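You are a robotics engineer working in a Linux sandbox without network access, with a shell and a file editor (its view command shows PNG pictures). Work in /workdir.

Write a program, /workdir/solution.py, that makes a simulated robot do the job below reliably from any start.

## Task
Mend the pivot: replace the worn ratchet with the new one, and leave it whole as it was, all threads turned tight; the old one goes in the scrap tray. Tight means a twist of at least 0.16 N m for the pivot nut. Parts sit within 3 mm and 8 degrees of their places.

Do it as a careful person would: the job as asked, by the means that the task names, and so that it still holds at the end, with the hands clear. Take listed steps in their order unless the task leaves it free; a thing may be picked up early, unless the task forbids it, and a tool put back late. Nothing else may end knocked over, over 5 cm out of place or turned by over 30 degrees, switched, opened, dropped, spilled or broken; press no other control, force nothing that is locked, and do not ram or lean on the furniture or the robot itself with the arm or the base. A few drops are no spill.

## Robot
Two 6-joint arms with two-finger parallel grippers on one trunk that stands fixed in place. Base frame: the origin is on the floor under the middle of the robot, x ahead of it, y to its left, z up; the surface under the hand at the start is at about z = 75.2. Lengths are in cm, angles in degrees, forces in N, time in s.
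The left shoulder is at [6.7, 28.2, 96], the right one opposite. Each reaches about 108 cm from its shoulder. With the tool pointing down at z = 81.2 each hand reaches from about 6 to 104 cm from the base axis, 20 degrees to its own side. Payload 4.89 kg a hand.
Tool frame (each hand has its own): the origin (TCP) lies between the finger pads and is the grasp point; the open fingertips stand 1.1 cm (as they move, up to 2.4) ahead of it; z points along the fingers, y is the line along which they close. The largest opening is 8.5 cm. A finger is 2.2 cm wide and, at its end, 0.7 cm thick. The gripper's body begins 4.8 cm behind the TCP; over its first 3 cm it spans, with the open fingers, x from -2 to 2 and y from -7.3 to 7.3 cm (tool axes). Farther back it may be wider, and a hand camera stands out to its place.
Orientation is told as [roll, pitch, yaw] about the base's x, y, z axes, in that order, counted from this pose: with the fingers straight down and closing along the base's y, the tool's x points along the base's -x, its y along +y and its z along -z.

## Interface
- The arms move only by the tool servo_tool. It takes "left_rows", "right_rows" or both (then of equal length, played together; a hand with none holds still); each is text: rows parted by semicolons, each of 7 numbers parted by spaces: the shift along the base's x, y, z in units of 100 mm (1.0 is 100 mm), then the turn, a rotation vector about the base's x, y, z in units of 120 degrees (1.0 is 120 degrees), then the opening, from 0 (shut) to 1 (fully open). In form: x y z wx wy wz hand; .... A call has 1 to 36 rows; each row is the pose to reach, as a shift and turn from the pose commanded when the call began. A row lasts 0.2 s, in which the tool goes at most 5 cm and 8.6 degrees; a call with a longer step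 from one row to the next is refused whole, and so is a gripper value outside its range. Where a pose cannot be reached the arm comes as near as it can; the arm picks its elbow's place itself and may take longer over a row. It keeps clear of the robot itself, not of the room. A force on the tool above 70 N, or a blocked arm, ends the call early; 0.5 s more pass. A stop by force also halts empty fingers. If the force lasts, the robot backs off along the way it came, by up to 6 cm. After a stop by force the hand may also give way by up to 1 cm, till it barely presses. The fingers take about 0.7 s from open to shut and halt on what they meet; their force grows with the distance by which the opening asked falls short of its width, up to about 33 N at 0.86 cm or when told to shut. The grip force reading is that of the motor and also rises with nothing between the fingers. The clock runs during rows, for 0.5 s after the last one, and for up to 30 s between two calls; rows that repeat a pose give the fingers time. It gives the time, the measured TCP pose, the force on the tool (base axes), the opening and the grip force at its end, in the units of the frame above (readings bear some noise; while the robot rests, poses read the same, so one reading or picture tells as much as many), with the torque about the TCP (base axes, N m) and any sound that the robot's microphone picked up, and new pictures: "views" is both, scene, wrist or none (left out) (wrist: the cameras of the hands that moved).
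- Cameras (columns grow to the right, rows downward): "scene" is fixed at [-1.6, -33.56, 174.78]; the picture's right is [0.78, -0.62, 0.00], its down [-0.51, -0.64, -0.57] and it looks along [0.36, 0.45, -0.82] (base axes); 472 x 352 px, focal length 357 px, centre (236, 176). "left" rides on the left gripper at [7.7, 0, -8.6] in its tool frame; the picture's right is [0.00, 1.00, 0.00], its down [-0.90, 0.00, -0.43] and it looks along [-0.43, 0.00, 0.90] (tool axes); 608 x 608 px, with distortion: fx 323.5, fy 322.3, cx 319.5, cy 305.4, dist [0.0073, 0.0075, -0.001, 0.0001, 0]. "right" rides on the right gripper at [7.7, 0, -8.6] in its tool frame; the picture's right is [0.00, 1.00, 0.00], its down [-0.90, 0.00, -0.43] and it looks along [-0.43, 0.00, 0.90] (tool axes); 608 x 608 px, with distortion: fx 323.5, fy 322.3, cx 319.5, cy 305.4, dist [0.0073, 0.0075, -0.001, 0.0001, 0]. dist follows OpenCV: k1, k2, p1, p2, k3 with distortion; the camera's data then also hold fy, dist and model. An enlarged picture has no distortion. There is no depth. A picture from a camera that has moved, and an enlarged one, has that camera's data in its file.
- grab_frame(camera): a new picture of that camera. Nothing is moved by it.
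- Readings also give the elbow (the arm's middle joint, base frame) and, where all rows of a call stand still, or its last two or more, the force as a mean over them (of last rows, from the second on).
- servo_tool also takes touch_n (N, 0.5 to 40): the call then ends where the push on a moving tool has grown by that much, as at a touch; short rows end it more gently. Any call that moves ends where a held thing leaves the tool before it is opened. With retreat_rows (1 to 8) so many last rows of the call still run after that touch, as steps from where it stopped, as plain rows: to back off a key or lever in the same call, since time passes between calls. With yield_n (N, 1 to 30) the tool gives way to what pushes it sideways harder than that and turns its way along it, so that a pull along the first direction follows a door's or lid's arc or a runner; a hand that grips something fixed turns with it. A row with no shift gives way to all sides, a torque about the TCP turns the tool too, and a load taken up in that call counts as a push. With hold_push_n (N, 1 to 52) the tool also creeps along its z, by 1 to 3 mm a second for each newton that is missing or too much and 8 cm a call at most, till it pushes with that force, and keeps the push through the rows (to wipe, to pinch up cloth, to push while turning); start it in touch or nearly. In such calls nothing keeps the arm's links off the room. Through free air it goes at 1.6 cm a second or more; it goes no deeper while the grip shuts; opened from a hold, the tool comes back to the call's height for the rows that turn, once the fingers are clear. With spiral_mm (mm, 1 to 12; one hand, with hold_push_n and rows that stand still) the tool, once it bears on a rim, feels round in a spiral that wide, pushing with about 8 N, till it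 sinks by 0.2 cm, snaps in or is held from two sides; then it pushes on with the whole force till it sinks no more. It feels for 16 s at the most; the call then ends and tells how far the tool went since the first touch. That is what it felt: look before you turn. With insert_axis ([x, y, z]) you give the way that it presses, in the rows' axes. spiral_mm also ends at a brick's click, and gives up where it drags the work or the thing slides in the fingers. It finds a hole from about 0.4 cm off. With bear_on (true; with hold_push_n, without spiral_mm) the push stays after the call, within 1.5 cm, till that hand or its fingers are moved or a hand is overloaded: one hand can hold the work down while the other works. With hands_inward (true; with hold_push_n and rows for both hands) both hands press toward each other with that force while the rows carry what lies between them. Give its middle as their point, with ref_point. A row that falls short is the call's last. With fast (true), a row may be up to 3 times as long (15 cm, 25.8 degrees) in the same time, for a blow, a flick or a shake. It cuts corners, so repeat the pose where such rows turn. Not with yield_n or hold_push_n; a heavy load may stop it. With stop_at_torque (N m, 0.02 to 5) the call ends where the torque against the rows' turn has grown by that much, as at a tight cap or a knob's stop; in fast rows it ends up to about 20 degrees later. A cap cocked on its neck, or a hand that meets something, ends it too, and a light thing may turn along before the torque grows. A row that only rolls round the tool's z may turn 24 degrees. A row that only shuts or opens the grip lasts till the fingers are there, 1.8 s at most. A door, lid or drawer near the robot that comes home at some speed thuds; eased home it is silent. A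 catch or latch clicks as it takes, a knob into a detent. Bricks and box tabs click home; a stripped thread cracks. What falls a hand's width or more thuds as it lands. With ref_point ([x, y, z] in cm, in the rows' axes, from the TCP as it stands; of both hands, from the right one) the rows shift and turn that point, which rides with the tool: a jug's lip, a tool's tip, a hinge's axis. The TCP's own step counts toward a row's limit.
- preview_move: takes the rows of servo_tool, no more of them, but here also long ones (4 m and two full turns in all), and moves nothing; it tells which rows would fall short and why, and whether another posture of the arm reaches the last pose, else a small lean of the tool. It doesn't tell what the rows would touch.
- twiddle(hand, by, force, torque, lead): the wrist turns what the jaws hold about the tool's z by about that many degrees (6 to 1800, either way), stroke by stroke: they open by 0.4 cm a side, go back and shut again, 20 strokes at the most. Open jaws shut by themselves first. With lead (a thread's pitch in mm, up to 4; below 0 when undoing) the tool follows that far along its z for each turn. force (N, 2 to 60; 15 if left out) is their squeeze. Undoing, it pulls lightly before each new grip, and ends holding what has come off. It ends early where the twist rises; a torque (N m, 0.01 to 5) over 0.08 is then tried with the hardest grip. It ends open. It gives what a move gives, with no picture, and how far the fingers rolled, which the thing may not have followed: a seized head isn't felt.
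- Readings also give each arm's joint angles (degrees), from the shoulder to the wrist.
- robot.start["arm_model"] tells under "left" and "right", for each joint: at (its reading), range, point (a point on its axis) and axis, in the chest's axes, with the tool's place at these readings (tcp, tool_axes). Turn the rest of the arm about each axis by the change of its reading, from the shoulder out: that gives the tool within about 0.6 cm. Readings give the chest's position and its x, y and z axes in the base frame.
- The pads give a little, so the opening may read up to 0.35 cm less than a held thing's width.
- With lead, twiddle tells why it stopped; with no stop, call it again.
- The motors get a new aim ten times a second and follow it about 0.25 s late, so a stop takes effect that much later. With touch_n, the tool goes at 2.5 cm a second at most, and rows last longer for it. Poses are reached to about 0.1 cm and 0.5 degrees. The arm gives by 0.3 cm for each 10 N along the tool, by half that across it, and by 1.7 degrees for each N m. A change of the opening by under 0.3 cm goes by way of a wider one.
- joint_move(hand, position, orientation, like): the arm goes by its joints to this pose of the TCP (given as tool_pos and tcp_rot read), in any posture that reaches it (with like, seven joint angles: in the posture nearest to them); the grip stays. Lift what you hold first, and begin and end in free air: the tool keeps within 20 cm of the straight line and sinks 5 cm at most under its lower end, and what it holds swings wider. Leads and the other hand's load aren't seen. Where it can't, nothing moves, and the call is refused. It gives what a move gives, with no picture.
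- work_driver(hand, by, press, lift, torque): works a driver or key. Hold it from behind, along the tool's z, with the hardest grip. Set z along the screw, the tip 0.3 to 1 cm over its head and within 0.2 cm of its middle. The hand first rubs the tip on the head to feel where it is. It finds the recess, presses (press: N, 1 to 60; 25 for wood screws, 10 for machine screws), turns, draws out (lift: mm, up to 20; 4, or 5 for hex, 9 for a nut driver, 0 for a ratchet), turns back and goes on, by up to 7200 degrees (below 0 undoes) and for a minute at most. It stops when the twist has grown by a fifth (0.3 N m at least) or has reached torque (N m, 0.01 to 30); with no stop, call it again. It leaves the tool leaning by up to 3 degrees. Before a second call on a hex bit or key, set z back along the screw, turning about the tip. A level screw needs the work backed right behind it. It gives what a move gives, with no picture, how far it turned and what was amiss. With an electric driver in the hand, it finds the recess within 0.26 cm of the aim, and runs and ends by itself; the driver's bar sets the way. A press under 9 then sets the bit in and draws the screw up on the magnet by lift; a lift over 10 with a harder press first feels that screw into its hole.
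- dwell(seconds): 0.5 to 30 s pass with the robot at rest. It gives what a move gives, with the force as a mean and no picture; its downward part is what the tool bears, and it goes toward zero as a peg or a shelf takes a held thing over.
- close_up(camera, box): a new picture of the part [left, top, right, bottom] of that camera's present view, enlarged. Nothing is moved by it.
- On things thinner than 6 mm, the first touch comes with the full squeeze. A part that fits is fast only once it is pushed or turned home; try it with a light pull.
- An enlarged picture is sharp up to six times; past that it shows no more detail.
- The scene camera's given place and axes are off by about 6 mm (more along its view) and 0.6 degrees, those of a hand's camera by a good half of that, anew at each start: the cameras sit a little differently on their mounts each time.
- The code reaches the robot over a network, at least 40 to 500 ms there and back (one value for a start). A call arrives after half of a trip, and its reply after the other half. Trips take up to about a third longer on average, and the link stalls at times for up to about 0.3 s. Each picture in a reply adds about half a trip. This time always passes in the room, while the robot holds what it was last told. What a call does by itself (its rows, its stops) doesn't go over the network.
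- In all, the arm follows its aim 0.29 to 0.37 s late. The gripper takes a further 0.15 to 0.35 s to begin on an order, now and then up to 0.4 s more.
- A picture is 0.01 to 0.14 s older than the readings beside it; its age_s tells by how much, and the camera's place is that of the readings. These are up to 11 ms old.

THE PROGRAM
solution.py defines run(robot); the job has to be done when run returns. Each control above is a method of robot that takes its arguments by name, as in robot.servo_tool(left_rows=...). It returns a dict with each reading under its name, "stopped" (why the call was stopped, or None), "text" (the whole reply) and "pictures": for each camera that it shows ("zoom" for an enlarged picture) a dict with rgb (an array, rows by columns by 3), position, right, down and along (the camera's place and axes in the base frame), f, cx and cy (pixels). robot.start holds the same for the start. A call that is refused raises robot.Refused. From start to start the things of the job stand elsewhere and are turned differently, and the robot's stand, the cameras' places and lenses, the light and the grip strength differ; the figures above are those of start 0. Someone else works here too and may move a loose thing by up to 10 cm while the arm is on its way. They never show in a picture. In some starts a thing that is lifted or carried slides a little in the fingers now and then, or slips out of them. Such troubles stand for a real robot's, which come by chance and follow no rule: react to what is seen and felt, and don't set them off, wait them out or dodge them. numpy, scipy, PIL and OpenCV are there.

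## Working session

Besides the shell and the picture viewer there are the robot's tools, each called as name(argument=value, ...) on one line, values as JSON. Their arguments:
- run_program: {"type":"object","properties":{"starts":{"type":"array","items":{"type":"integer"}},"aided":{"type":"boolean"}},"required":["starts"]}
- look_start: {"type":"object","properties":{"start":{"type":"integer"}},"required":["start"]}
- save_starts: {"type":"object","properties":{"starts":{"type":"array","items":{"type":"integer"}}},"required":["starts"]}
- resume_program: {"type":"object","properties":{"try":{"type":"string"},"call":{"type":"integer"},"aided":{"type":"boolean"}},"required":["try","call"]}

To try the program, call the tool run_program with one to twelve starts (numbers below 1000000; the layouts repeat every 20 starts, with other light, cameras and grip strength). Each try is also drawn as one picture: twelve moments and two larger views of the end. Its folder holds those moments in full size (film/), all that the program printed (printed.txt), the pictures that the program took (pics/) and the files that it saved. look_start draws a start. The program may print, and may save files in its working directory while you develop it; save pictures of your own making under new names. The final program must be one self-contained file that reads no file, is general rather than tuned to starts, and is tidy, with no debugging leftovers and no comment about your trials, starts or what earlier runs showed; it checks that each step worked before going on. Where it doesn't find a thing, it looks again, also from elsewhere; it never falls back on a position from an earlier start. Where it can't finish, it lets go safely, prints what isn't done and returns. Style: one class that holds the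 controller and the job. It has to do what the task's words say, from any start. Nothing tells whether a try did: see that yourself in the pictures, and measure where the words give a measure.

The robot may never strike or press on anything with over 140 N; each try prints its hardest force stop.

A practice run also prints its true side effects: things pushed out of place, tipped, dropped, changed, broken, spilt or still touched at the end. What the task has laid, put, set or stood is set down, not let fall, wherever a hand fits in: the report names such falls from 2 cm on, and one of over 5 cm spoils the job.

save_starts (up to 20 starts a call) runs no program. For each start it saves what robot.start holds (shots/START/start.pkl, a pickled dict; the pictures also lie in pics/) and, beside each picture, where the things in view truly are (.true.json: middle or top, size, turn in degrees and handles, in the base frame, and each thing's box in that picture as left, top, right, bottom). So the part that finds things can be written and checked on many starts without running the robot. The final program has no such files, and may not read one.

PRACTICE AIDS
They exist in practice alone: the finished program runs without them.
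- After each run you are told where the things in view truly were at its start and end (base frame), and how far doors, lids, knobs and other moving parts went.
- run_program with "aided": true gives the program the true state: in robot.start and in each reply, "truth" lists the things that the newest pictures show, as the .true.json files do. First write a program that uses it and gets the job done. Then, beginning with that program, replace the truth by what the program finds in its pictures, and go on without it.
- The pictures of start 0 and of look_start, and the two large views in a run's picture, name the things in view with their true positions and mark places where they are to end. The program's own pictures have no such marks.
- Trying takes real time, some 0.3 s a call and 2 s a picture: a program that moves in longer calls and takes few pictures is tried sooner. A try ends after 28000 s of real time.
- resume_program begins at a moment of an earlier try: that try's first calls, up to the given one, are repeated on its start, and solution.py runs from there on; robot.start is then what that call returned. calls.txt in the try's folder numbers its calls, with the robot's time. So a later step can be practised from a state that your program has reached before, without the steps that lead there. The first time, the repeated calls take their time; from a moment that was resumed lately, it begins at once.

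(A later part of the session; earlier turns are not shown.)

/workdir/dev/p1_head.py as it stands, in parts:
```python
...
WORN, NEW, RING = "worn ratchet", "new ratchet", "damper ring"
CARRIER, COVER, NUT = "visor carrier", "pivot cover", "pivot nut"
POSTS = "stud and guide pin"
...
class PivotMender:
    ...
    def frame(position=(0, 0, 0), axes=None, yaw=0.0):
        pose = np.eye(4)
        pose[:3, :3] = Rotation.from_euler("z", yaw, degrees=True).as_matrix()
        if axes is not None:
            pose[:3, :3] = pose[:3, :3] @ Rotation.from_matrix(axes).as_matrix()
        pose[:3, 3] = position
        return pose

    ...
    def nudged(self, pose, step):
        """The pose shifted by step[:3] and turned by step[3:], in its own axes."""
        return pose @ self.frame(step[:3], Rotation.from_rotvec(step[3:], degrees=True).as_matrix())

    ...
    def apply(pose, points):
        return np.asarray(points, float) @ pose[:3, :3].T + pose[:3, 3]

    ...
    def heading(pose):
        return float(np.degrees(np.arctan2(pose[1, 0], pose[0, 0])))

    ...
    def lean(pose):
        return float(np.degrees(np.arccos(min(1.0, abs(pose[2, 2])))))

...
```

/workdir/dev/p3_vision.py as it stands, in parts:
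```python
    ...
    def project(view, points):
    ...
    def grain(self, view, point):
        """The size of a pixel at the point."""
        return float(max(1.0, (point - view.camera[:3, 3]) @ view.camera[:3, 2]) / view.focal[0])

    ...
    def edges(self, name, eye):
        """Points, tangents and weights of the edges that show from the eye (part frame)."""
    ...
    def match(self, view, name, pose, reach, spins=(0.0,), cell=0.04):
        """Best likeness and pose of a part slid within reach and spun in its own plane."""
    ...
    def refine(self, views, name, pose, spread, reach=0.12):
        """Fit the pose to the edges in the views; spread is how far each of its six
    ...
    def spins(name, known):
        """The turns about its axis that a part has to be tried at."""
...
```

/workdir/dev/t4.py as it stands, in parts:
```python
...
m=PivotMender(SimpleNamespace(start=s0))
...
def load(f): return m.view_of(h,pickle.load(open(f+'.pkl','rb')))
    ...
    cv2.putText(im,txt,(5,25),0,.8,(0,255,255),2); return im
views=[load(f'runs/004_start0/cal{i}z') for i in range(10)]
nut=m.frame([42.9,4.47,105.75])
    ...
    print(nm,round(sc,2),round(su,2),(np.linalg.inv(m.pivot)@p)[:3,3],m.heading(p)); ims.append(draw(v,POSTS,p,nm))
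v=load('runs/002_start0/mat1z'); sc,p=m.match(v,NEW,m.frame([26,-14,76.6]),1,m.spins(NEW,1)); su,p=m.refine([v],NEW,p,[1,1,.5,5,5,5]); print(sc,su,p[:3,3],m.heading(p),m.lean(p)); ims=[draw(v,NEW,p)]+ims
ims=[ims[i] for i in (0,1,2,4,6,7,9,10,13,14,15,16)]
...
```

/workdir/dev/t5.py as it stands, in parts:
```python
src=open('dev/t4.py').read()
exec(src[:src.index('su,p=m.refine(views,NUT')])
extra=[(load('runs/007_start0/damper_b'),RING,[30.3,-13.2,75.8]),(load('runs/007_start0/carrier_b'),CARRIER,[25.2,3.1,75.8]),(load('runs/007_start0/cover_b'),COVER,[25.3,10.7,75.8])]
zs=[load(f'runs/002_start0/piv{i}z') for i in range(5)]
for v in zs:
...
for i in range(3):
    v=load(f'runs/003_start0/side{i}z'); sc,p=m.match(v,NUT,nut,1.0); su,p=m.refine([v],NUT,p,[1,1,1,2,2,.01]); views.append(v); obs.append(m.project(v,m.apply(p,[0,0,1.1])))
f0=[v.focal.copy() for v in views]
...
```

```bash
cd /workdir; cat > dev/t6.py <<'EOF'
src=open('dev/t4.py').read()
exec(src[:src.index("views=[load")])
m.mount[h]=m.nudged(m.mount[h],np.array([0.218,-0.325,-0.836,-0.326,0.151,0.166]))
zs=[load(f'runs/002_start0/piv{i}z') for i in range(5)]+[load(f'runs/003_start0/side{i}z') for i in range(3)]
su,p=m.refine(zs,COVER,m.frame([42.875,4.40,105.03]),[1,1,1,3,3,.01]); print('cover',su,p[:3,3],np.degrees(p[:2,2]))
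su,pn=m.refine(zs,NUT,m.frame([42.875,4.41,105.73]),[1,1,1,3,3,.01]); print('nut',su,pn[:3,3],np.degrees(pn[:2,2]))
nut=m.frame([42.875,4.416,106.82],p[:3,:3])@m.frame((0,0,-1.1)); m.pivot=nut@m.frame((0,0,-2.7),yaw=90)
def crop(v,name,pose,c,half):
    u=m.project(v,m.apply(pose,c)); r=half/m.grain(v,pose[:3,3]); k=450/(2*r)
    im=cv2.warpAffine(np.clip(v.image[...,::-1],0,255).astype(np.uint8),np.array([[k,0,225-k*u[0]],[0,k,225-k*u[1]]]),(450,450),flags=cv2.INTER_CUBIC)
    P,_,_=m.edges(name,m.apply(np.linalg.inv(pose),v.camera[:3,3]))
    for a in (m.project(v,m.apply(pose,P))-u)*k+225: cv2.circle(im,(int(a[0]*8),int(a[1]*8)),10,(255,0,255),-1,cv2.LINE_AA,3)
    return im
ims=[crop(zs[i],NUT,nut,[0,0,.6],1.7) for i in (0,5)]
v=load('runs/007_start0/nut_b'); sc,p=m.match(v,NUT,m.frame([25,-2.6,75.8]),1); su,p=m.refine([v],NUT,p,[1,1,.001,.01,.01,.01]); ims.append(crop(v,NUT,p,[0,0,.6],1.7))
v=load('runs/002_start0/mat1z'); sc,p=m.match(v,NEW,m.frame([26,-14,76.6]),1,m.spins(NEW,1)); su,p=m.refine([v],NEW,p,[1,1,.5,5,5,5]); print(sc,su,p[:3,3],m.heading(p),m.lean(p)); ims.append(crop(v,NEW,p,[1,1,.6],1.3))
m.stack=[WORN,RING]
v=load('runs/007_start0/carrier_gone'); ims+=[crop(v,POSTS,m.pivot,[0,0,2.6],1.),crop(v,POSTS,m.pivot,[3.3,0,1.3],1.)]
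ims.append(crop(zs[5],POSTS,m.pivot,[3.3,0,1.3],1.5))
v=load('runs/007_start0/damper_h0'); ims+=[crop(v,POSTS,m.pivot,[0,0,2.3],1.3)]
cv2.imwrite('v/a.png',np.vstack([np.hstack(ims[r*4:r*4+4]) for r in range(2)]))
EOF
python3 dev/t6.py
```

```text
cover 0.6230572599286157 [ 42.864   4.337 105.032] [0.418 0.745]
nut 0.6827579231373769 [ 42.857   4.393 105.722] [0.819 1.22 ]
0.5860028266906738 0.6838181422007306 [ 25.872 -14.06   76.708] -2.2088541173800746 1.2203685183980344
```

View /workdir/v/a.png

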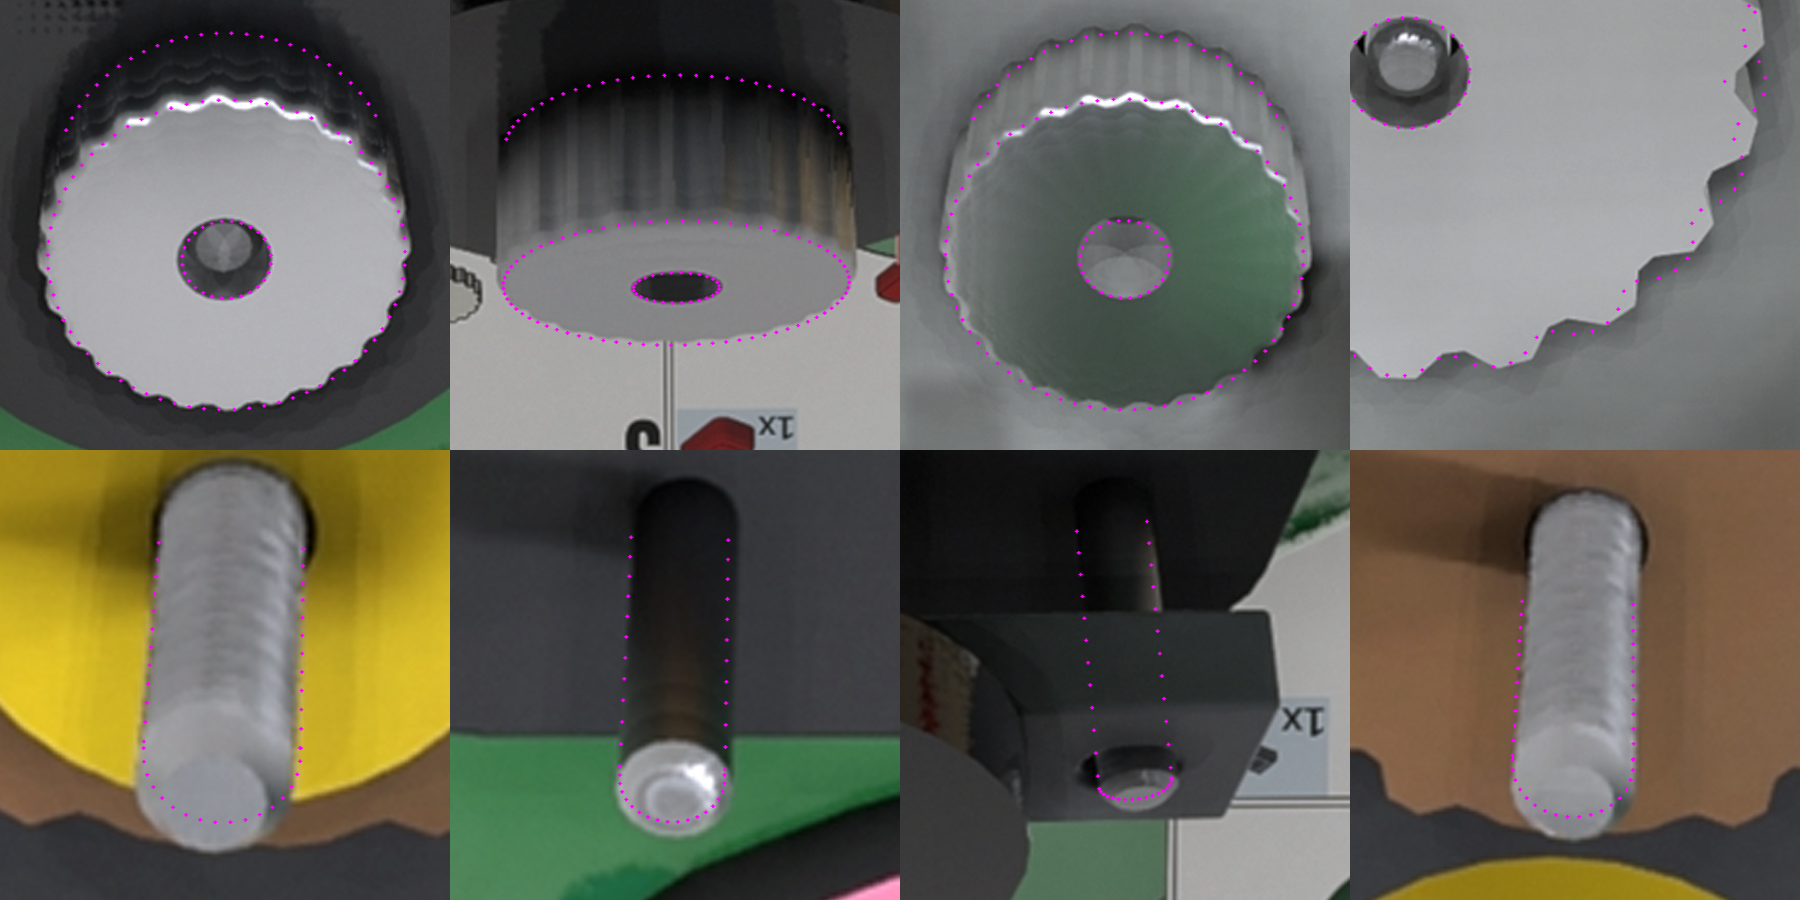

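```bash
cd /workdir; ls; ls dev runs; cat dev/p1_head.py
```

```text
dev
pics
runs
shots
solution.py
start0
v
dev:
base.py
e1.py
e2.py
e3.py
e4.py
e5.py
e6.py
mont.py
p1_head.py
p3_vision.py
t1.py
t2.py
t3.py
t4.py
t5.py
t6.py

runs:
002_start0
003_start0
004_start0
005_start0
006_start0
007_start0
"""Replace the worn ratchet in the visor pivot of a helmet.

The stack on the stud is taken off part by part and laid on the board, the worn
ratchet goes into the scrap tray, and the stack is built up again on the new one.
Lengths are in cm, angles in degrees, and poses are 4 x 4 frames.

Pivot frame: origin where the stud meets its plate, z up the stud, x toward the
guide pin. Part frame: origin at the bottom of the bore, z up, x along the tab.
"""
from types import SimpleNamespace

import cv2
import numpy as np
from scipy.optimize import least_squares
from scipy.spatial import cKDTree
from scipy.spatial.transform import Rotation

WORN, NEW, RING = "worn ratchet", "new ratchet", "damper ring"
CARRIER, COVER, NUT = "visor carrier", "pivot cover", "pivot nut"
POSTS = "stud and guide pin"

# The parts: width across the grip, thickness, bore radius, height of the seat on the stud.
WIDTH = {WORN: 4.0, NEW: 4.0, RING: 2.6, CARRIER: 3.2, COVER: 5.2, NUT: 2.6}
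THICK = {WORN: 0.7, NEW: 0.7, RING: 0.6, CARRIER: 0.7, COVER: 0.7, NUT: 1.1}
BORE = {WORN: 0.35, NEW: 0.35, RING: 0.35, CARRIER: 0.35, COVER: 0.35, NUT: 0.32}
SEAT = {WORN: 0.0, NEW: 0.0, RING: 0.7, CARRIER: 1.3, COVER: 2.0, NUT: 2.7}
TEETH = 20
TAB_LENGTH, TAB_WIDTH = 4.1, 1.6
STUD_RADIUS, STUD_TOP = 0.3, 3.3
PIN_RADIUS, PIN_TOP, PIN_OFFSET = 0.23, 2.15, 3.3
PAWL_OFFSET, PAWL_TOP = 3.0, 0.9
THREAD_PITCH_MM = 1.0
NUT_TORQUE, LEAST_TORQUE = 0.25, 0.19

# The bench.
TABLE_Z = 75.2
BOARD_ABOVE_TABLE = 0.6
PLATE_ABOVE_BOARD = 27.25
TRAY_FLOOR, TRAY_RIM, TRAY_SIZE = 0.4, 2.8, (11.0, 9.0)

# The robot.
SIDE = {"right": -1.0, "left": 1.0}
POINTING_DOWN = np.diag([-1.0, 1.0, -1.0])
FULL_OPENING = 8.5
TIP_REACH = ([0, 2, 3, 4, 5, 6, 7, 8.5], [2.40, 2.40, 2.34, 2.24, 2.09, 1.89, 1.61, 1.08])
CAMERA_PLACE = np.array([7.7, 0.0, -8.6])
CAMERA_AXES = np.array([[0.0, -0.9033, -0.429], [1.0, 0.0, 0.0], [0.0, -0.429, 0.9033]])
WRIST_BACK, WRIST_STEP, WRIST_ASIDE = 24.2, 10.0, 13.4
YAW_LIMIT = 110.0


class PivotMender:
    """Controller, vision and job."""

    def __init__(self, robot):
        self.robot = robot
        self.reading = dict(robot.start)
        self.lens = {hand: robot.start["pictures"][hand] for hand in SIDE}
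        self.white = {hand: self.white_of(self.lens[hand]["rgb"]) for hand in SIDE}
        self.mount = {hand: self.frame(CAMERA_PLACE, CAMERA_AXES) for hand in SIDE}
        self.offset = {hand: np.zeros(3) for hand in SIDE}
        self.opening = {hand: FULL_OPENING for hand in SIDE}
        self.held = {hand: None for hand in SIDE}
        self.pivot = None
        self.board_z = TABLE_Z + BOARD_ABOVE_TABLE
        self.stack = [WORN, RING, CARRIER, COVER, NUT]
        self.lying = {}
        self.done = []

    # ------------------------------------------------------------------ geometry

    @staticmethod
    def frame(position=(0, 0, 0), axes=None, yaw=0.0):
        pose = np.eye(4)
        pose[:3, :3] = Rotation.from_euler("z", yaw, degrees=True).as_matrix()
        if axes is not None:
            pose[:3, :3] = pose[:3, :3] @ Rotation.from_matrix(axes).as_matrix()
        pose[:3, 3] = position
        return pose

    def tool_frame(self, position, yaw, pitch=0.0, roll=0.0):
        turn = Rotation.from_euler("xy", [roll, pitch], degrees=True).as_matrix()
        return self.frame(position, turn @ POINTING_DOWN, yaw)

    def nudged(self, pose, step):
        """The pose shifted by step[:3] and turned by step[3:], in its own axes."""
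        return pose @ self.frame(step[:3], Rotation.from_rotvec(step[3:], degrees=True).as_matrix())

    def aimed(self, point, spot, yaw, pitch=0.0, roll=0.0):
        """The tool pose that has the point at that spot of the tool frame."""
        return self.tool_frame(point, yaw, pitch, roll) @ self.frame(-np.asarray(spot, float))

    @staticmethod
    def apply(pose, points):
        return np.asarray(points, float) @ pose[:3, :3].T + pose[:3, 3]

    @staticmethod
    def heading(pose):
        return float(np.degrees(np.arctan2(pose[1, 0], pose[0, 0])))

    @staticmethod
    def lean(pose):
        return float(np.degrees(np.arccos(min(1.0, abs(pose[2, 2])))))

    @staticmethod
    def wrap(angle, period=360.0):
        return (angle + period / 2) % period - period / 2

    @staticmethod
    def angles(tool):
        return Rotation.from_matrix(tool[:3, :3] @ POINTING_DOWN).as_euler("xyz", degrees=True)

    @staticmethod
    def tip(opening):
        """How far the fingertips stand ahead of the TCP."""
        return float(np.interp(opening, *TIP_REACH))

    def on_stud(self, height):
        return self.pivot @ self.frame((0, 0, height))

    def travel_z(self):
        if self.pivot is None:
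            return self.board_z + PLATE_ABOVE_BOARD + 15.0
        return self.pivot[2, 3] + SEAT[NUT] + THICK[NUT] + 5.0

    def helmet_hull(self):
        """Points on a convex hull of the helmet, and the height of its widest part."""
        around, along = np.meshgrid(np.linspace(0, 2 * np.pi, 120), np.linspace(-13.3, 12.7, 60))
        girth = np.sqrt(1 - (along / np.where(along < 0, 13.31, 21.0)) ** 2)
        girth = np.vstack([girth, girth[-1] * np.linspace(0, 1, 16)[:, None]])
        along = np.vstack([along, np.repeat(along[-1:], 16, axis=0)])
        around = around[:1]
        points = np.stack([14.3 * girth * np.cos(around) - 0.25, along,
                           12.3 * girth * np.sin(around) - 12.5], axis=-1).reshape(-1, 3)
        level = self.frame(self.pivot[:3, 3], yaw=self.heading(self.pivot))
        return self.apply(level, points), self.pivot[2, 3] - 12.5

    def room(self, hand, places, turn, opening):
        """Gap between the helmet and an arm that goes straight down to each place."""
        places = np.atleast_2d(places)
        spread = 4.0 + 0.1 * opening
        gripper = np.array(
            [(0, side * (opening / 2 + 0.4), z, 1.2) for side in (-1, 1) for z in (1, -1)]
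            + [(0, side * (spread - inward), z, 2.3) for side in (-1, 1)
               for inward, z in ((0.8, -3), (0, -5.5), (0.5, -8))]
            + [(0, 0, z, 4.1) for z in np.arange(-8, -29, -2.5)]
            + [(7.7, 0, -9.5, 2.8), (4.5, 0, -11.5, 2.2)])
        centres = [places + turn @ ball[:3] for ball in gripper]
        radii = list(gripper[:, 3])

        wrist = places - WRIST_BACK * turn[:, 2]
        base = np.add(self.robot.start["arm_model"][hand]["point"][0], self.reading["chest position"])
        reach = wrist[:, :2] - base[:2]
        bearing = np.arctan2(reach[:, 1], reach[:, 0]) + SIDE[hand] * np.arcsin(
            np.minimum(1.0, WRIST_ASIDE / np.linalg.norm(reach, axis=1)))
        ahead = np.stack([np.cos(bearing), np.sin(bearing), 0 * bearing], axis=1)
        outward = SIDE[hand] * np.cross([0, 0, 1], ahead)
        back = -SIDE[hand] * np.cross(turn[:, 2], outward)
        back /= np.linalg.norm(back, axis=1, keepdims=True)
        knuckle = wrist + WRIST_STEP * back
        links = [wrist + back * WRIST_STEP / 2] + [knuckle + outward * d for d in np.arange(-2, 18, 2.5)]
        links += [knuckle + outward * WRIST_ASIDE + d * ([0, 0, 0.5] - 0.85 * ahead) for d in (3, 6, 9)]
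        centres, radii = np.array(centres + links), np.array(radii + [4.7] * len(links))

        hull, widest = self.helmet_hull()
        centres[..., 2] = np.maximum(centres[..., 2], widest)
        distance, nearest = cKDTree(hull).query(centres)
        middle = np.append(self.pivot[:2, 3], widest)
        inside = ((centres - hull[nearest]) * (hull[nearest] - middle)).sum(axis=-1) < 0
        return (np.where(inside, -distance, distance) - radii[:, None]).min(axis=0)
```

```bash
cd /workdir; cat dev/p3_vision.py; cat dev/base.py
```

```text
    # ------------------------------------------------------------------ pictures

    @staticmethod
    def white_of(rgb):
        """The colour that bright grey things have in this camera."""
        pixels = rgb.reshape(-1, 3).astype(float)
        most, least = pixels.max(axis=1), pixels.min(axis=1)
        grey = (most - least < 0.3 * most) & (most > np.median(most)) & (most < 250)
        return np.median(pixels[grey], axis=0) if grey.sum() > 100 else np.full(3, 170.0)

    def view_of(self, hand, picture):
        """A picture with the pose of the tool and of the calibrated camera."""
        turn = np.column_stack([picture[key] for key in ("right", "down", "along")]) @ CAMERA_AXES.T
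        tool = self.frame(np.asarray(picture["position"]) - turn @ CAMERA_PLACE, turn)
        return SimpleNamespace(
            hand=hand, tool=tool, camera=tool @ self.mount[hand],
            image=(picture["rgb"] * (170.0 / self.white[hand])).astype(np.float32),
            focal=np.array([picture["f"], picture.get("fy", picture["f"])]),
            centre=np.array([picture["cx"], picture["cy"]]) - 0.5,
            dist=np.asarray(picture.get("dist", np.zeros(5)), float))

    def look(self, hand, point=None, span=None):
        """A new picture; with a point, enlarged to show about span cm around it."""
        if point is None:
            picture = self.robot.grab_frame(camera=hand)["pictures"][hand]
        else:
            lens = self.lens[hand]
            seen = self.apply(np.linalg.inv(self.tool(hand) @ self.mount[hand]), point)
            middle = lens["f"] * seen[:2] / seen[2] + [lens["cx"], lens["cy"]]
            size = np.array(lens["rgb"].shape[1::-1])
            width = int(np.clip(lens["f"] * span / seen[2], 100, size.min()))
            left, top = (int(v) for v in np.clip(middle - width / 2, 0, size - width))
            picture = self.robot.close_up(
                camera=hand, box=[left, top, left + width, top + width])["pictures"]["zoom"]
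        view = self.view_of(hand, picture)
        self.offset[hand] += 0.3 * (view.tool[:3, 3] - self.tool(hand)[:3, 3])
        return view

    @staticmethod
    def project(view, points):
        seen = (np.asarray(points) - view.camera[:3, 3]) @ view.camera[:3, :3]
        depth = np.maximum(seen[..., 2], 0.1)
        x, y = np.clip(seen[..., 0] / depth, -3, 3), np.clip(seen[..., 1] / depth, -3, 3)
        k1, k2, p1, p2, k3 = view.dist
        r2 = x * x + y * y
        gain = 1 + r2 * (k1 + r2 * (k2 + r2 * k3))
        bent = np.stack([x * gain + 2 * p1 * x * y + p2 * (r2 + 2 * x * x),
                         y * gain + 2 * p2 * x * y + p1 * (r2 + 2 * y * y)], axis=-1)
        return bent * view.focal + view.centre

    @staticmethod
    def on_level(view, pixel, z):
        """Where the ray through a pixel meets the level z."""
        flat = cv2.undistortPoints(
            ((np.reshape(pixel, (-1, 1, 2)) - view.centre) / view.focal), np.eye(3), view.dist)[:, 0]
        rays = np.column_stack([flat, np.ones(len(flat))]) @ view.camera[:3, :3].T
        points = view.camera[:3, 3] + rays * (z - view.camera[2, 3]) / np.minimum(rays[:, 2:], -0.05)
        return points.reshape(np.shape(pixel)[:-1] + (3,))

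    def grain(self, view, point):
        """The size of a pixel at the point."""
        return float(max(1.0, (point - view.camera[:3, 3]) @ view.camera[:3, 2]) / view.focal[0])

    def flatten(self, view, plane, half, cell):
        """The picture as it lies on the plane's x (columns) and y (rows); black where unseen."""
        ticks = np.arange(-round(half / cell), round(half / cell) + 1) * cell
        x, y = np.meshgrid(ticks, ticks)
        pixels = self.project(view, self.apply(plane, np.stack([x, y, 0 * x], axis=-1)))
        blur = 0.4 * cell / self.grain(view, plane[:3, 3])
        image = cv2.GaussianBlur(view.image, (0, 0), min(blur, 6.0)) if blur > 0.5 else view.image
        return cv2.remap(image, pixels.astype(np.float32), None, cv2.INTER_LINEAR)

    @staticmethod
    def coloured(image, colour):
        """Mask of the pixels of a named colour."""
        r, g, b = (image[..., i] + 4.0 for i in range(3))
        if colour == "red":
            return (r > 2.0 * g) & (r > 1.9 * b) & (g < 1.35 * b) & (r > 45)
        if colour == "green":
            return (g > 1.35 * r) & (g > 1.25 * b) & (g > 28)
        if colour == "yellow":
            return (r > 2.2 * b) & (g > 1.9 * b) & (g > 0.7 * r)
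        if colour == "brown":
            return (r > 1.2 * g) & (r < 1.9 * g) & (g > 1.15 * b)
        return np.maximum(np.maximum(r, g), b) < 1.25 * np.minimum(np.minimum(r, g), b)

    @staticmethod
    def blobs(mask, least):
        """The connected patches of a mask as arrays of pixels, largest first."""
        count, labels, stats, _ = cv2.connectedComponentsWithStats(mask.astype(np.uint8))
        order = sorted(range(1, count), key=lambda i: -stats[i, cv2.CC_STAT_AREA])
        return [np.argwhere(labels == i)[:, ::-1].astype(float)
                for i in order[:30] if stats[i, cv2.CC_STAT_AREA] >= least]

    # ------------------------------------------------------------------ outlines

    @staticmethod
    def arc(radius, height, count, x=0.0):
        turn = np.linspace(0, 2 * np.pi, count + 1)
        return np.column_stack([x + radius * np.cos(turn), radius * np.sin(turn), 0 * turn + height])

    def rim(self, name):
        """The top outline of a part, counter-clockwise."""
        radius, top = WIDTH[name] / 2, THICK[name]
        if name == NUT:
            return self.arc(radius - 0.025, top, 72)
        if name == WORN:
            return self.arc(radius - 0.1, top, 72)
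        if name == NEW:
            return self.arc(radius - np.resize([0, 0, 0.075, 0.15, 0.075, 0], 6 * TEETH + 1), top, 6 * TEETH)
        rim = self.arc(radius, top, 72)
        if name == CARRIER:
            half = TAB_WIDTH / 2
            root = np.sqrt(radius ** 2 - half ** 2)
            corners = [(root, -half, top), (TAB_LENGTH, -half, top), (TAB_LENGTH, half, top), (root, half, top)]
            tab = [np.linspace(a, b, 12, endpoint=False) for a, b in zip(corners, corners[1:])]
            rim = np.vstack([corners[3:], rim[rim[:, 0] < root - 0.03], *tab, corners[3:]])
        return rim

    def edges(self, name, eye):
        """Points, tangents and weights of the edges that show from the eye (part frame)."""
        groups = []

        def add(line, share, facing=0):
            points, tangents = (line[1:] + line[:-1]) / 2, line[1:] - line[:-1]
            tangents = tangents / np.linalg.norm(tangents, axis=1, keepdims=True)
            sight = (eye - points) / np.linalg.norm(eye - points, axis=1, keepdims=True)
            keep = facing * (np.cross(tangents, [0, 0, 1]) * sight).sum(axis=1) >= 0.1 * facing
            groups.append((points[keep], tangents[keep], np.full(keep.sum(), share / len(points))))

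        if name == POSTS:
            stack_top = SEAT[self.stack[-1]] + THICK[self.stack[-1]] if self.stack else 0.0
            posts = [(0.0, STUD_RADIUS, STUD_TOP - 0.07, stack_top + 0.1)]
            if CARRIER not in self.stack:
                posts.append((PIN_OFFSET, PIN_RADIUS, PIN_TOP - 0.07, 0.1))
            for x, radius, top, foot in posts:
                add(self.arc(radius, top, 32, x), 1.0, facing=-1)
                across = np.cross([0, 0, 1], eye - [x, 0, 0])
                for side in (-radius, radius):
                    edge = [x, 0, 0] + side * across / np.linalg.norm(across)
                    add(np.linspace(edge + [0, 0, foot], edge + [0, 0, top], 13), 0.4)
        else:
            add(self.rim(name), 1.0)
            add(self.rim(name) - [0, 0, THICK[name]], 0.6, facing=1)
            for x in (0.0, PIN_OFFSET) if name == CARRIER else (0.0,):
                add(self.arc(BORE[name], THICK[name], 28, x), 0.5 if name == COVER or x else 0.8)
        points, tangents, weights = (np.concatenate(column) for column in zip(*groups))
        return points, tangents, weights / weights.sum()

    def match(self, view, name, pose, reach, spins=(0.0,), cell=0.04):
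        """Best likeness and pose of a part slid within reach and spun in its own plane."""
        top = STUD_TOP if name == POSTS else THICK[name]
        extent = 6.0 if name == POSTS else TAB_LENGTH + 1.2 if name == CARRIER else WIDTH[name] / 2 + 1.2
        flat = self.flatten(view, pose @ self.frame((0, 0, top)), reach + extent, cell)
        flat = cv2.GaussianBlur(flat, (0, 0), 0.7)
        slope = cv2.Sobel(flat, cv2.CV_32F, 1, 0) + 1j * cv2.Sobel(flat, cv2.CV_32F, 0, 1)
        energy = (np.abs(slope) ** 2).sum(axis=2).astype(np.float32)
        field = (slope ** 2).sum(axis=2) / (0.5 * energy + 0.7 * cv2.GaussianBlur(energy, (0, 0), 3.0) + 250.0)
        field = cv2.GaussianBlur(np.dstack([field.real, field.imag]).astype(np.float32), (0, 0), 0.7)
        middle, steps = len(field) // 2, int(reach / cell)
        window = 2 * steps + 1
        eye = self.apply(np.linalg.inv(pose), view.camera[:3, 3])

        def shadow(points):
            return (eye + (points - eye) * (top - eye[2]) / (points[:, 2:] - eye[2]))[:, :2]

        best = (-1.0, pose)
        for spin in spins:
            turn = self.frame(yaw=spin)
            points, tangents, weights = self.edges(name, self.apply(turn.T, eye))
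            places = shadow(self.apply(turn, points))
            run = (shadow(self.apply(turn, points + 0.01 * tangents)) - places) @ [1, 1j]
            wanted = -(run / np.abs(run)) ** 2 * weights
            corners = np.clip(np.round(places / cell).astype(int) + middle - steps, 0, len(field) - window)
            score = np.zeros((window, window), np.float32)
            for (x, y), w in zip(corners, wanted):
                patch = field[y:y + window, x:x + window]
                score += np.float32(w.real) * patch[..., 0] + np.float32(w.imag) * patch[..., 1]
            row, column = np.unravel_index(score.argmax(), score.shape)
            if score[row, column] > best[0]:
                shift = np.array([column - steps, row - steps, 0]) * cell
                best = (float(score[row, column]), pose @ self.frame(shift, yaw=spin))
        return best

    def snap(self, view, name, pose, reach):
        """For each edge point of the part, the picture's edge within reach of it."""
        points, tangents, weights = self.edges(name, self.apply(np.linalg.inv(pose), view.camera[:3, 3]))
        grain = self.grain(view, pose[:3, 3])
        pixels = self.project(view, self.apply(pose, points))
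        along = self.project(view, self.apply(pose, points + 0.01 * tangents)) - pixels
        along /= np.linalg.norm(along, axis=1, keepdims=True)
        across = along[:, ::-1] * [1, -1]
        width = max(reach / grain, 2.0)
        offsets = np.arange(-np.ceil(2 * width) - 2, np.ceil(2 * width) + 3) / 2
        line = pixels[:, None] + offsets[:, None] * across[:, None]
        image = cv2.GaussianBlur(view.image, (0, 0), 1.0)
        profile = sum(cv2.remap(image, (line + k * along[:, None]).astype(np.float32), None,
                                cv2.INTER_LINEAR, borderMode=cv2.BORDER_REPLICATE) for k in (-2, 0, 2)) / 3
        strength = np.linalg.norm(profile[:, 2:] - profile[:, :-2], axis=2)
        before, peak, after = strength[:, :-2], strength[:, 1:-1], strength[:, 2:]
        offsets = offsets[2:-2]
        merit = peak * (peak >= before) * (peak > after) * np.exp(-(offsets / width) ** 2)
        pick = np.arange(len(points)), merit.argmax(axis=1)
        fine = (after - before)[pick] / (4 * (2 * peak - before - after)[pick].clip(1e-3))
        found = pixels + (offsets[pick[1]] + fine.clip(-0.25, 0.25))[:, None] * across
        clear = (merit[pick] > 0) * peak[pick] ** 2 / (peak[pick] ** 2 + 4.0)
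        return SimpleNamespace(view=view, points=points, found=found, across=across * grain,
                               weights=weights * clear, tolerance=max(0.025, 0.8 * grain))

    def refine(self, views, name, pose, spread, reach=0.12):
        """Fit the pose to the edges in the views; spread is how far each of its six
        numbers may stray. Returns the share of the edges that were found, and the pose."""
        spread, step = np.asarray(spread, float), np.zeros(6)

        def misses(sight, step):
            pixels = self.project(sight.view, self.apply(self.nudged(pose, step), sight.points))
            return ((pixels - sight.found) * sight.across).sum(axis=1) / sight.tolerance

        for band in np.geomspace(reach, 0.05, 4):
            sights = [self.snap(view, name, self.nudged(pose, step), band) for view in views]
            weights = np.concatenate([sight.weights for sight in sights])
            for _ in range(3):
                errors = np.array([np.concatenate([misses(sight, step + probe) for sight in sights])
                                   for probe in np.vstack([np.zeros(6), 1e-3 * np.eye(6)])])
                slopes = (errors[1:] - errors[0]) / 1e-3
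                trust = 100 * weights / (1 + (errors[0] * 0.04 / band) ** 2) ** 2
                step = step - np.linalg.solve((slopes * trust) @ slopes.T + np.diag(spread ** -2),
                                              (slopes * trust) @ errors[0] + step / spread ** 2)
        support = np.mean([sight.weights @ np.exp(-0.5 * misses(sight, step) ** 2) for sight in sights])
        return float(support), self.nudged(pose, step)

    def has_colour(self, view, name, pose):
        """Whether the top face has the part's colour; bare metal and gloss take on any."""
        ring = np.vstack([self.arc(share * WIDTH[name] / 2, THICK[name], 24) for share in (0.5, 0.75)])
        pixels = self.project(view, self.apply(pose, ring)).astype(np.float32)
        face = cv2.remap(view.image, pixels[None], None, cv2.INTER_LINEAR)
        share = {colour: self.coloured(face, colour).mean() for colour in ("yellow", "brown", "grey")}
        if name in (NUT, COVER):
            return share["yellow"] < 0.5
        return share[{RING: "yellow", WORN: "brown"}.get(name, "grey")] > 0.5

    @staticmethod
    def spins(name, known):
        """The turns about its axis that a part has to be tried at."""
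        if name == NEW:
            return np.arange(-9.0, 9.0, 3.0)
        if name == CARRIER:
            return np.arange(-12.0, 12.1, 2.0) if known else np.arange(0.0, 360.0, 4.0)
        return (0.0,)

import numpy as np, cv2, pickle
from scipy.spatial.transform import Rotation as Rot
R0 = np.diag([-1.0, 1.0, -1.0])
def ori(roll=0, pitch=0, yaw=0):
    return Rot.from_euler('xyz', [roll, pitch, yaw], degrees=True).as_matrix() @ R0
class B:
    def __init__(s, robot):
        s.r = robot; s.last = dict(robot.start); s.n = 0
        s.open = {h: min(1, s.last[h+'_opening']/8.5) for h in ('left','right')}
    def pos(s, h): return np.array(s.last[h+'_tool_pos'], float)
    def R(s, h): return ori(*s.last[h+'_tcp_rot'])
    def call(s, name, **k):
        o = getattr(s.r, name)(**k)
        s.last.update(o)
        return o
    def show(s, h, tag=''):
        l = s.last
        print(tag, 't=%.1f'%l['clock'], l[h+'_tool_pos'], l[h+'_tcp_rot'], 'F', l[h+'_ft_force'], 'T', l[h+'_wrist_torque'], 'o', l[h+'_opening'], 'g', l[h+'_grip_force'], 'stop', l.get('stopped'))
    def go(s, h, p=None, R=None, op=None, step=3.0, astep=7.0, hold=0, **k):
        p0, Rs = s.pos(h), s.R(h)
        p = p0 if p is None else np.array(p, float)
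        R = Rs if R is None else R
        if op is not None: s.open[h] = op/8.5
        d = p - p0; w = np.degrees(Rot.from_matrix(R @ Rs.T).as_rotvec())
        n = int(max(1, np.ceil(np.linalg.norm(d)/step), np.ceil(np.linalg.norm(w)/astep)))
        if n + hold > 36:
            s.go(h, p0 + d/2, Rot.from_rotvec(np.radians(w/2)).as_matrix() @ Rs, None, step, astep, 0, **k)
            return s.go(h, p, R, None, step, astep, hold, **k)
        fr = [(i+1)/n for i in range(n)] + [1.0]*hold
        rows = ';'.join(' '.join('%.5f'%v for v in [*(d*f/10), *(w*f/120), s.open[h]]) for f in fr)
        return s.call('servo_tool', **{h+'_rows': rows}, **k)
    def snap(s, cam, name, box=None):
        o = s.r.close_up(camera=cam, box=[int(v) for v in box]) if box is not None else s.r.grab_frame(camera=cam)
        p = o['pictures']['zoom' if box is not None else cam]
        cv2.imwrite(name+'.png', p['rgb'][..., ::-1])
        pickle.dump({**p, 'read': {k: v for k, v in s.last.items() if k not in ('pictures','arm_model')}}, open(name+'.pkl', 'wb'))
        return p
    def zoom_at(s, cam, name, pic, P, half):
        u = proj(pic, P)
        return s.snap(cam, name, [u[0]-half, u[1]-half, u[0]+half, u[1]+half])
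def proj(p, P):
    d = np.array(P, float) - p['position']
    z = d @ p['along']
    return np.stack([p['cx'] + p['f']*(d @ p['right'])/z, p['cy'] + p.get('fy', p['f'])*(d @ p['down'])/z], -1)
def truth(o, name):
    t = o['truth']
    if isinstance(t, dict): t = t.get('things', t)
    for x in t:
        if x['name'] == name: return x
def tip(op): return float(np.interp(op, [0,1,2,3,4,5,6,7,8.5], [2.39,2.41,2.40,2.34,2.24,2.09,1.89,1.61,1.08]))
def tell(o, *names):
    for n in names:
        t = truth(o, n)
        if t: print('   truth', n, t.get('centre'), t.get('size'), t.get('yaw'), t.get('tilt'), t.get('foot_top_z'))
```

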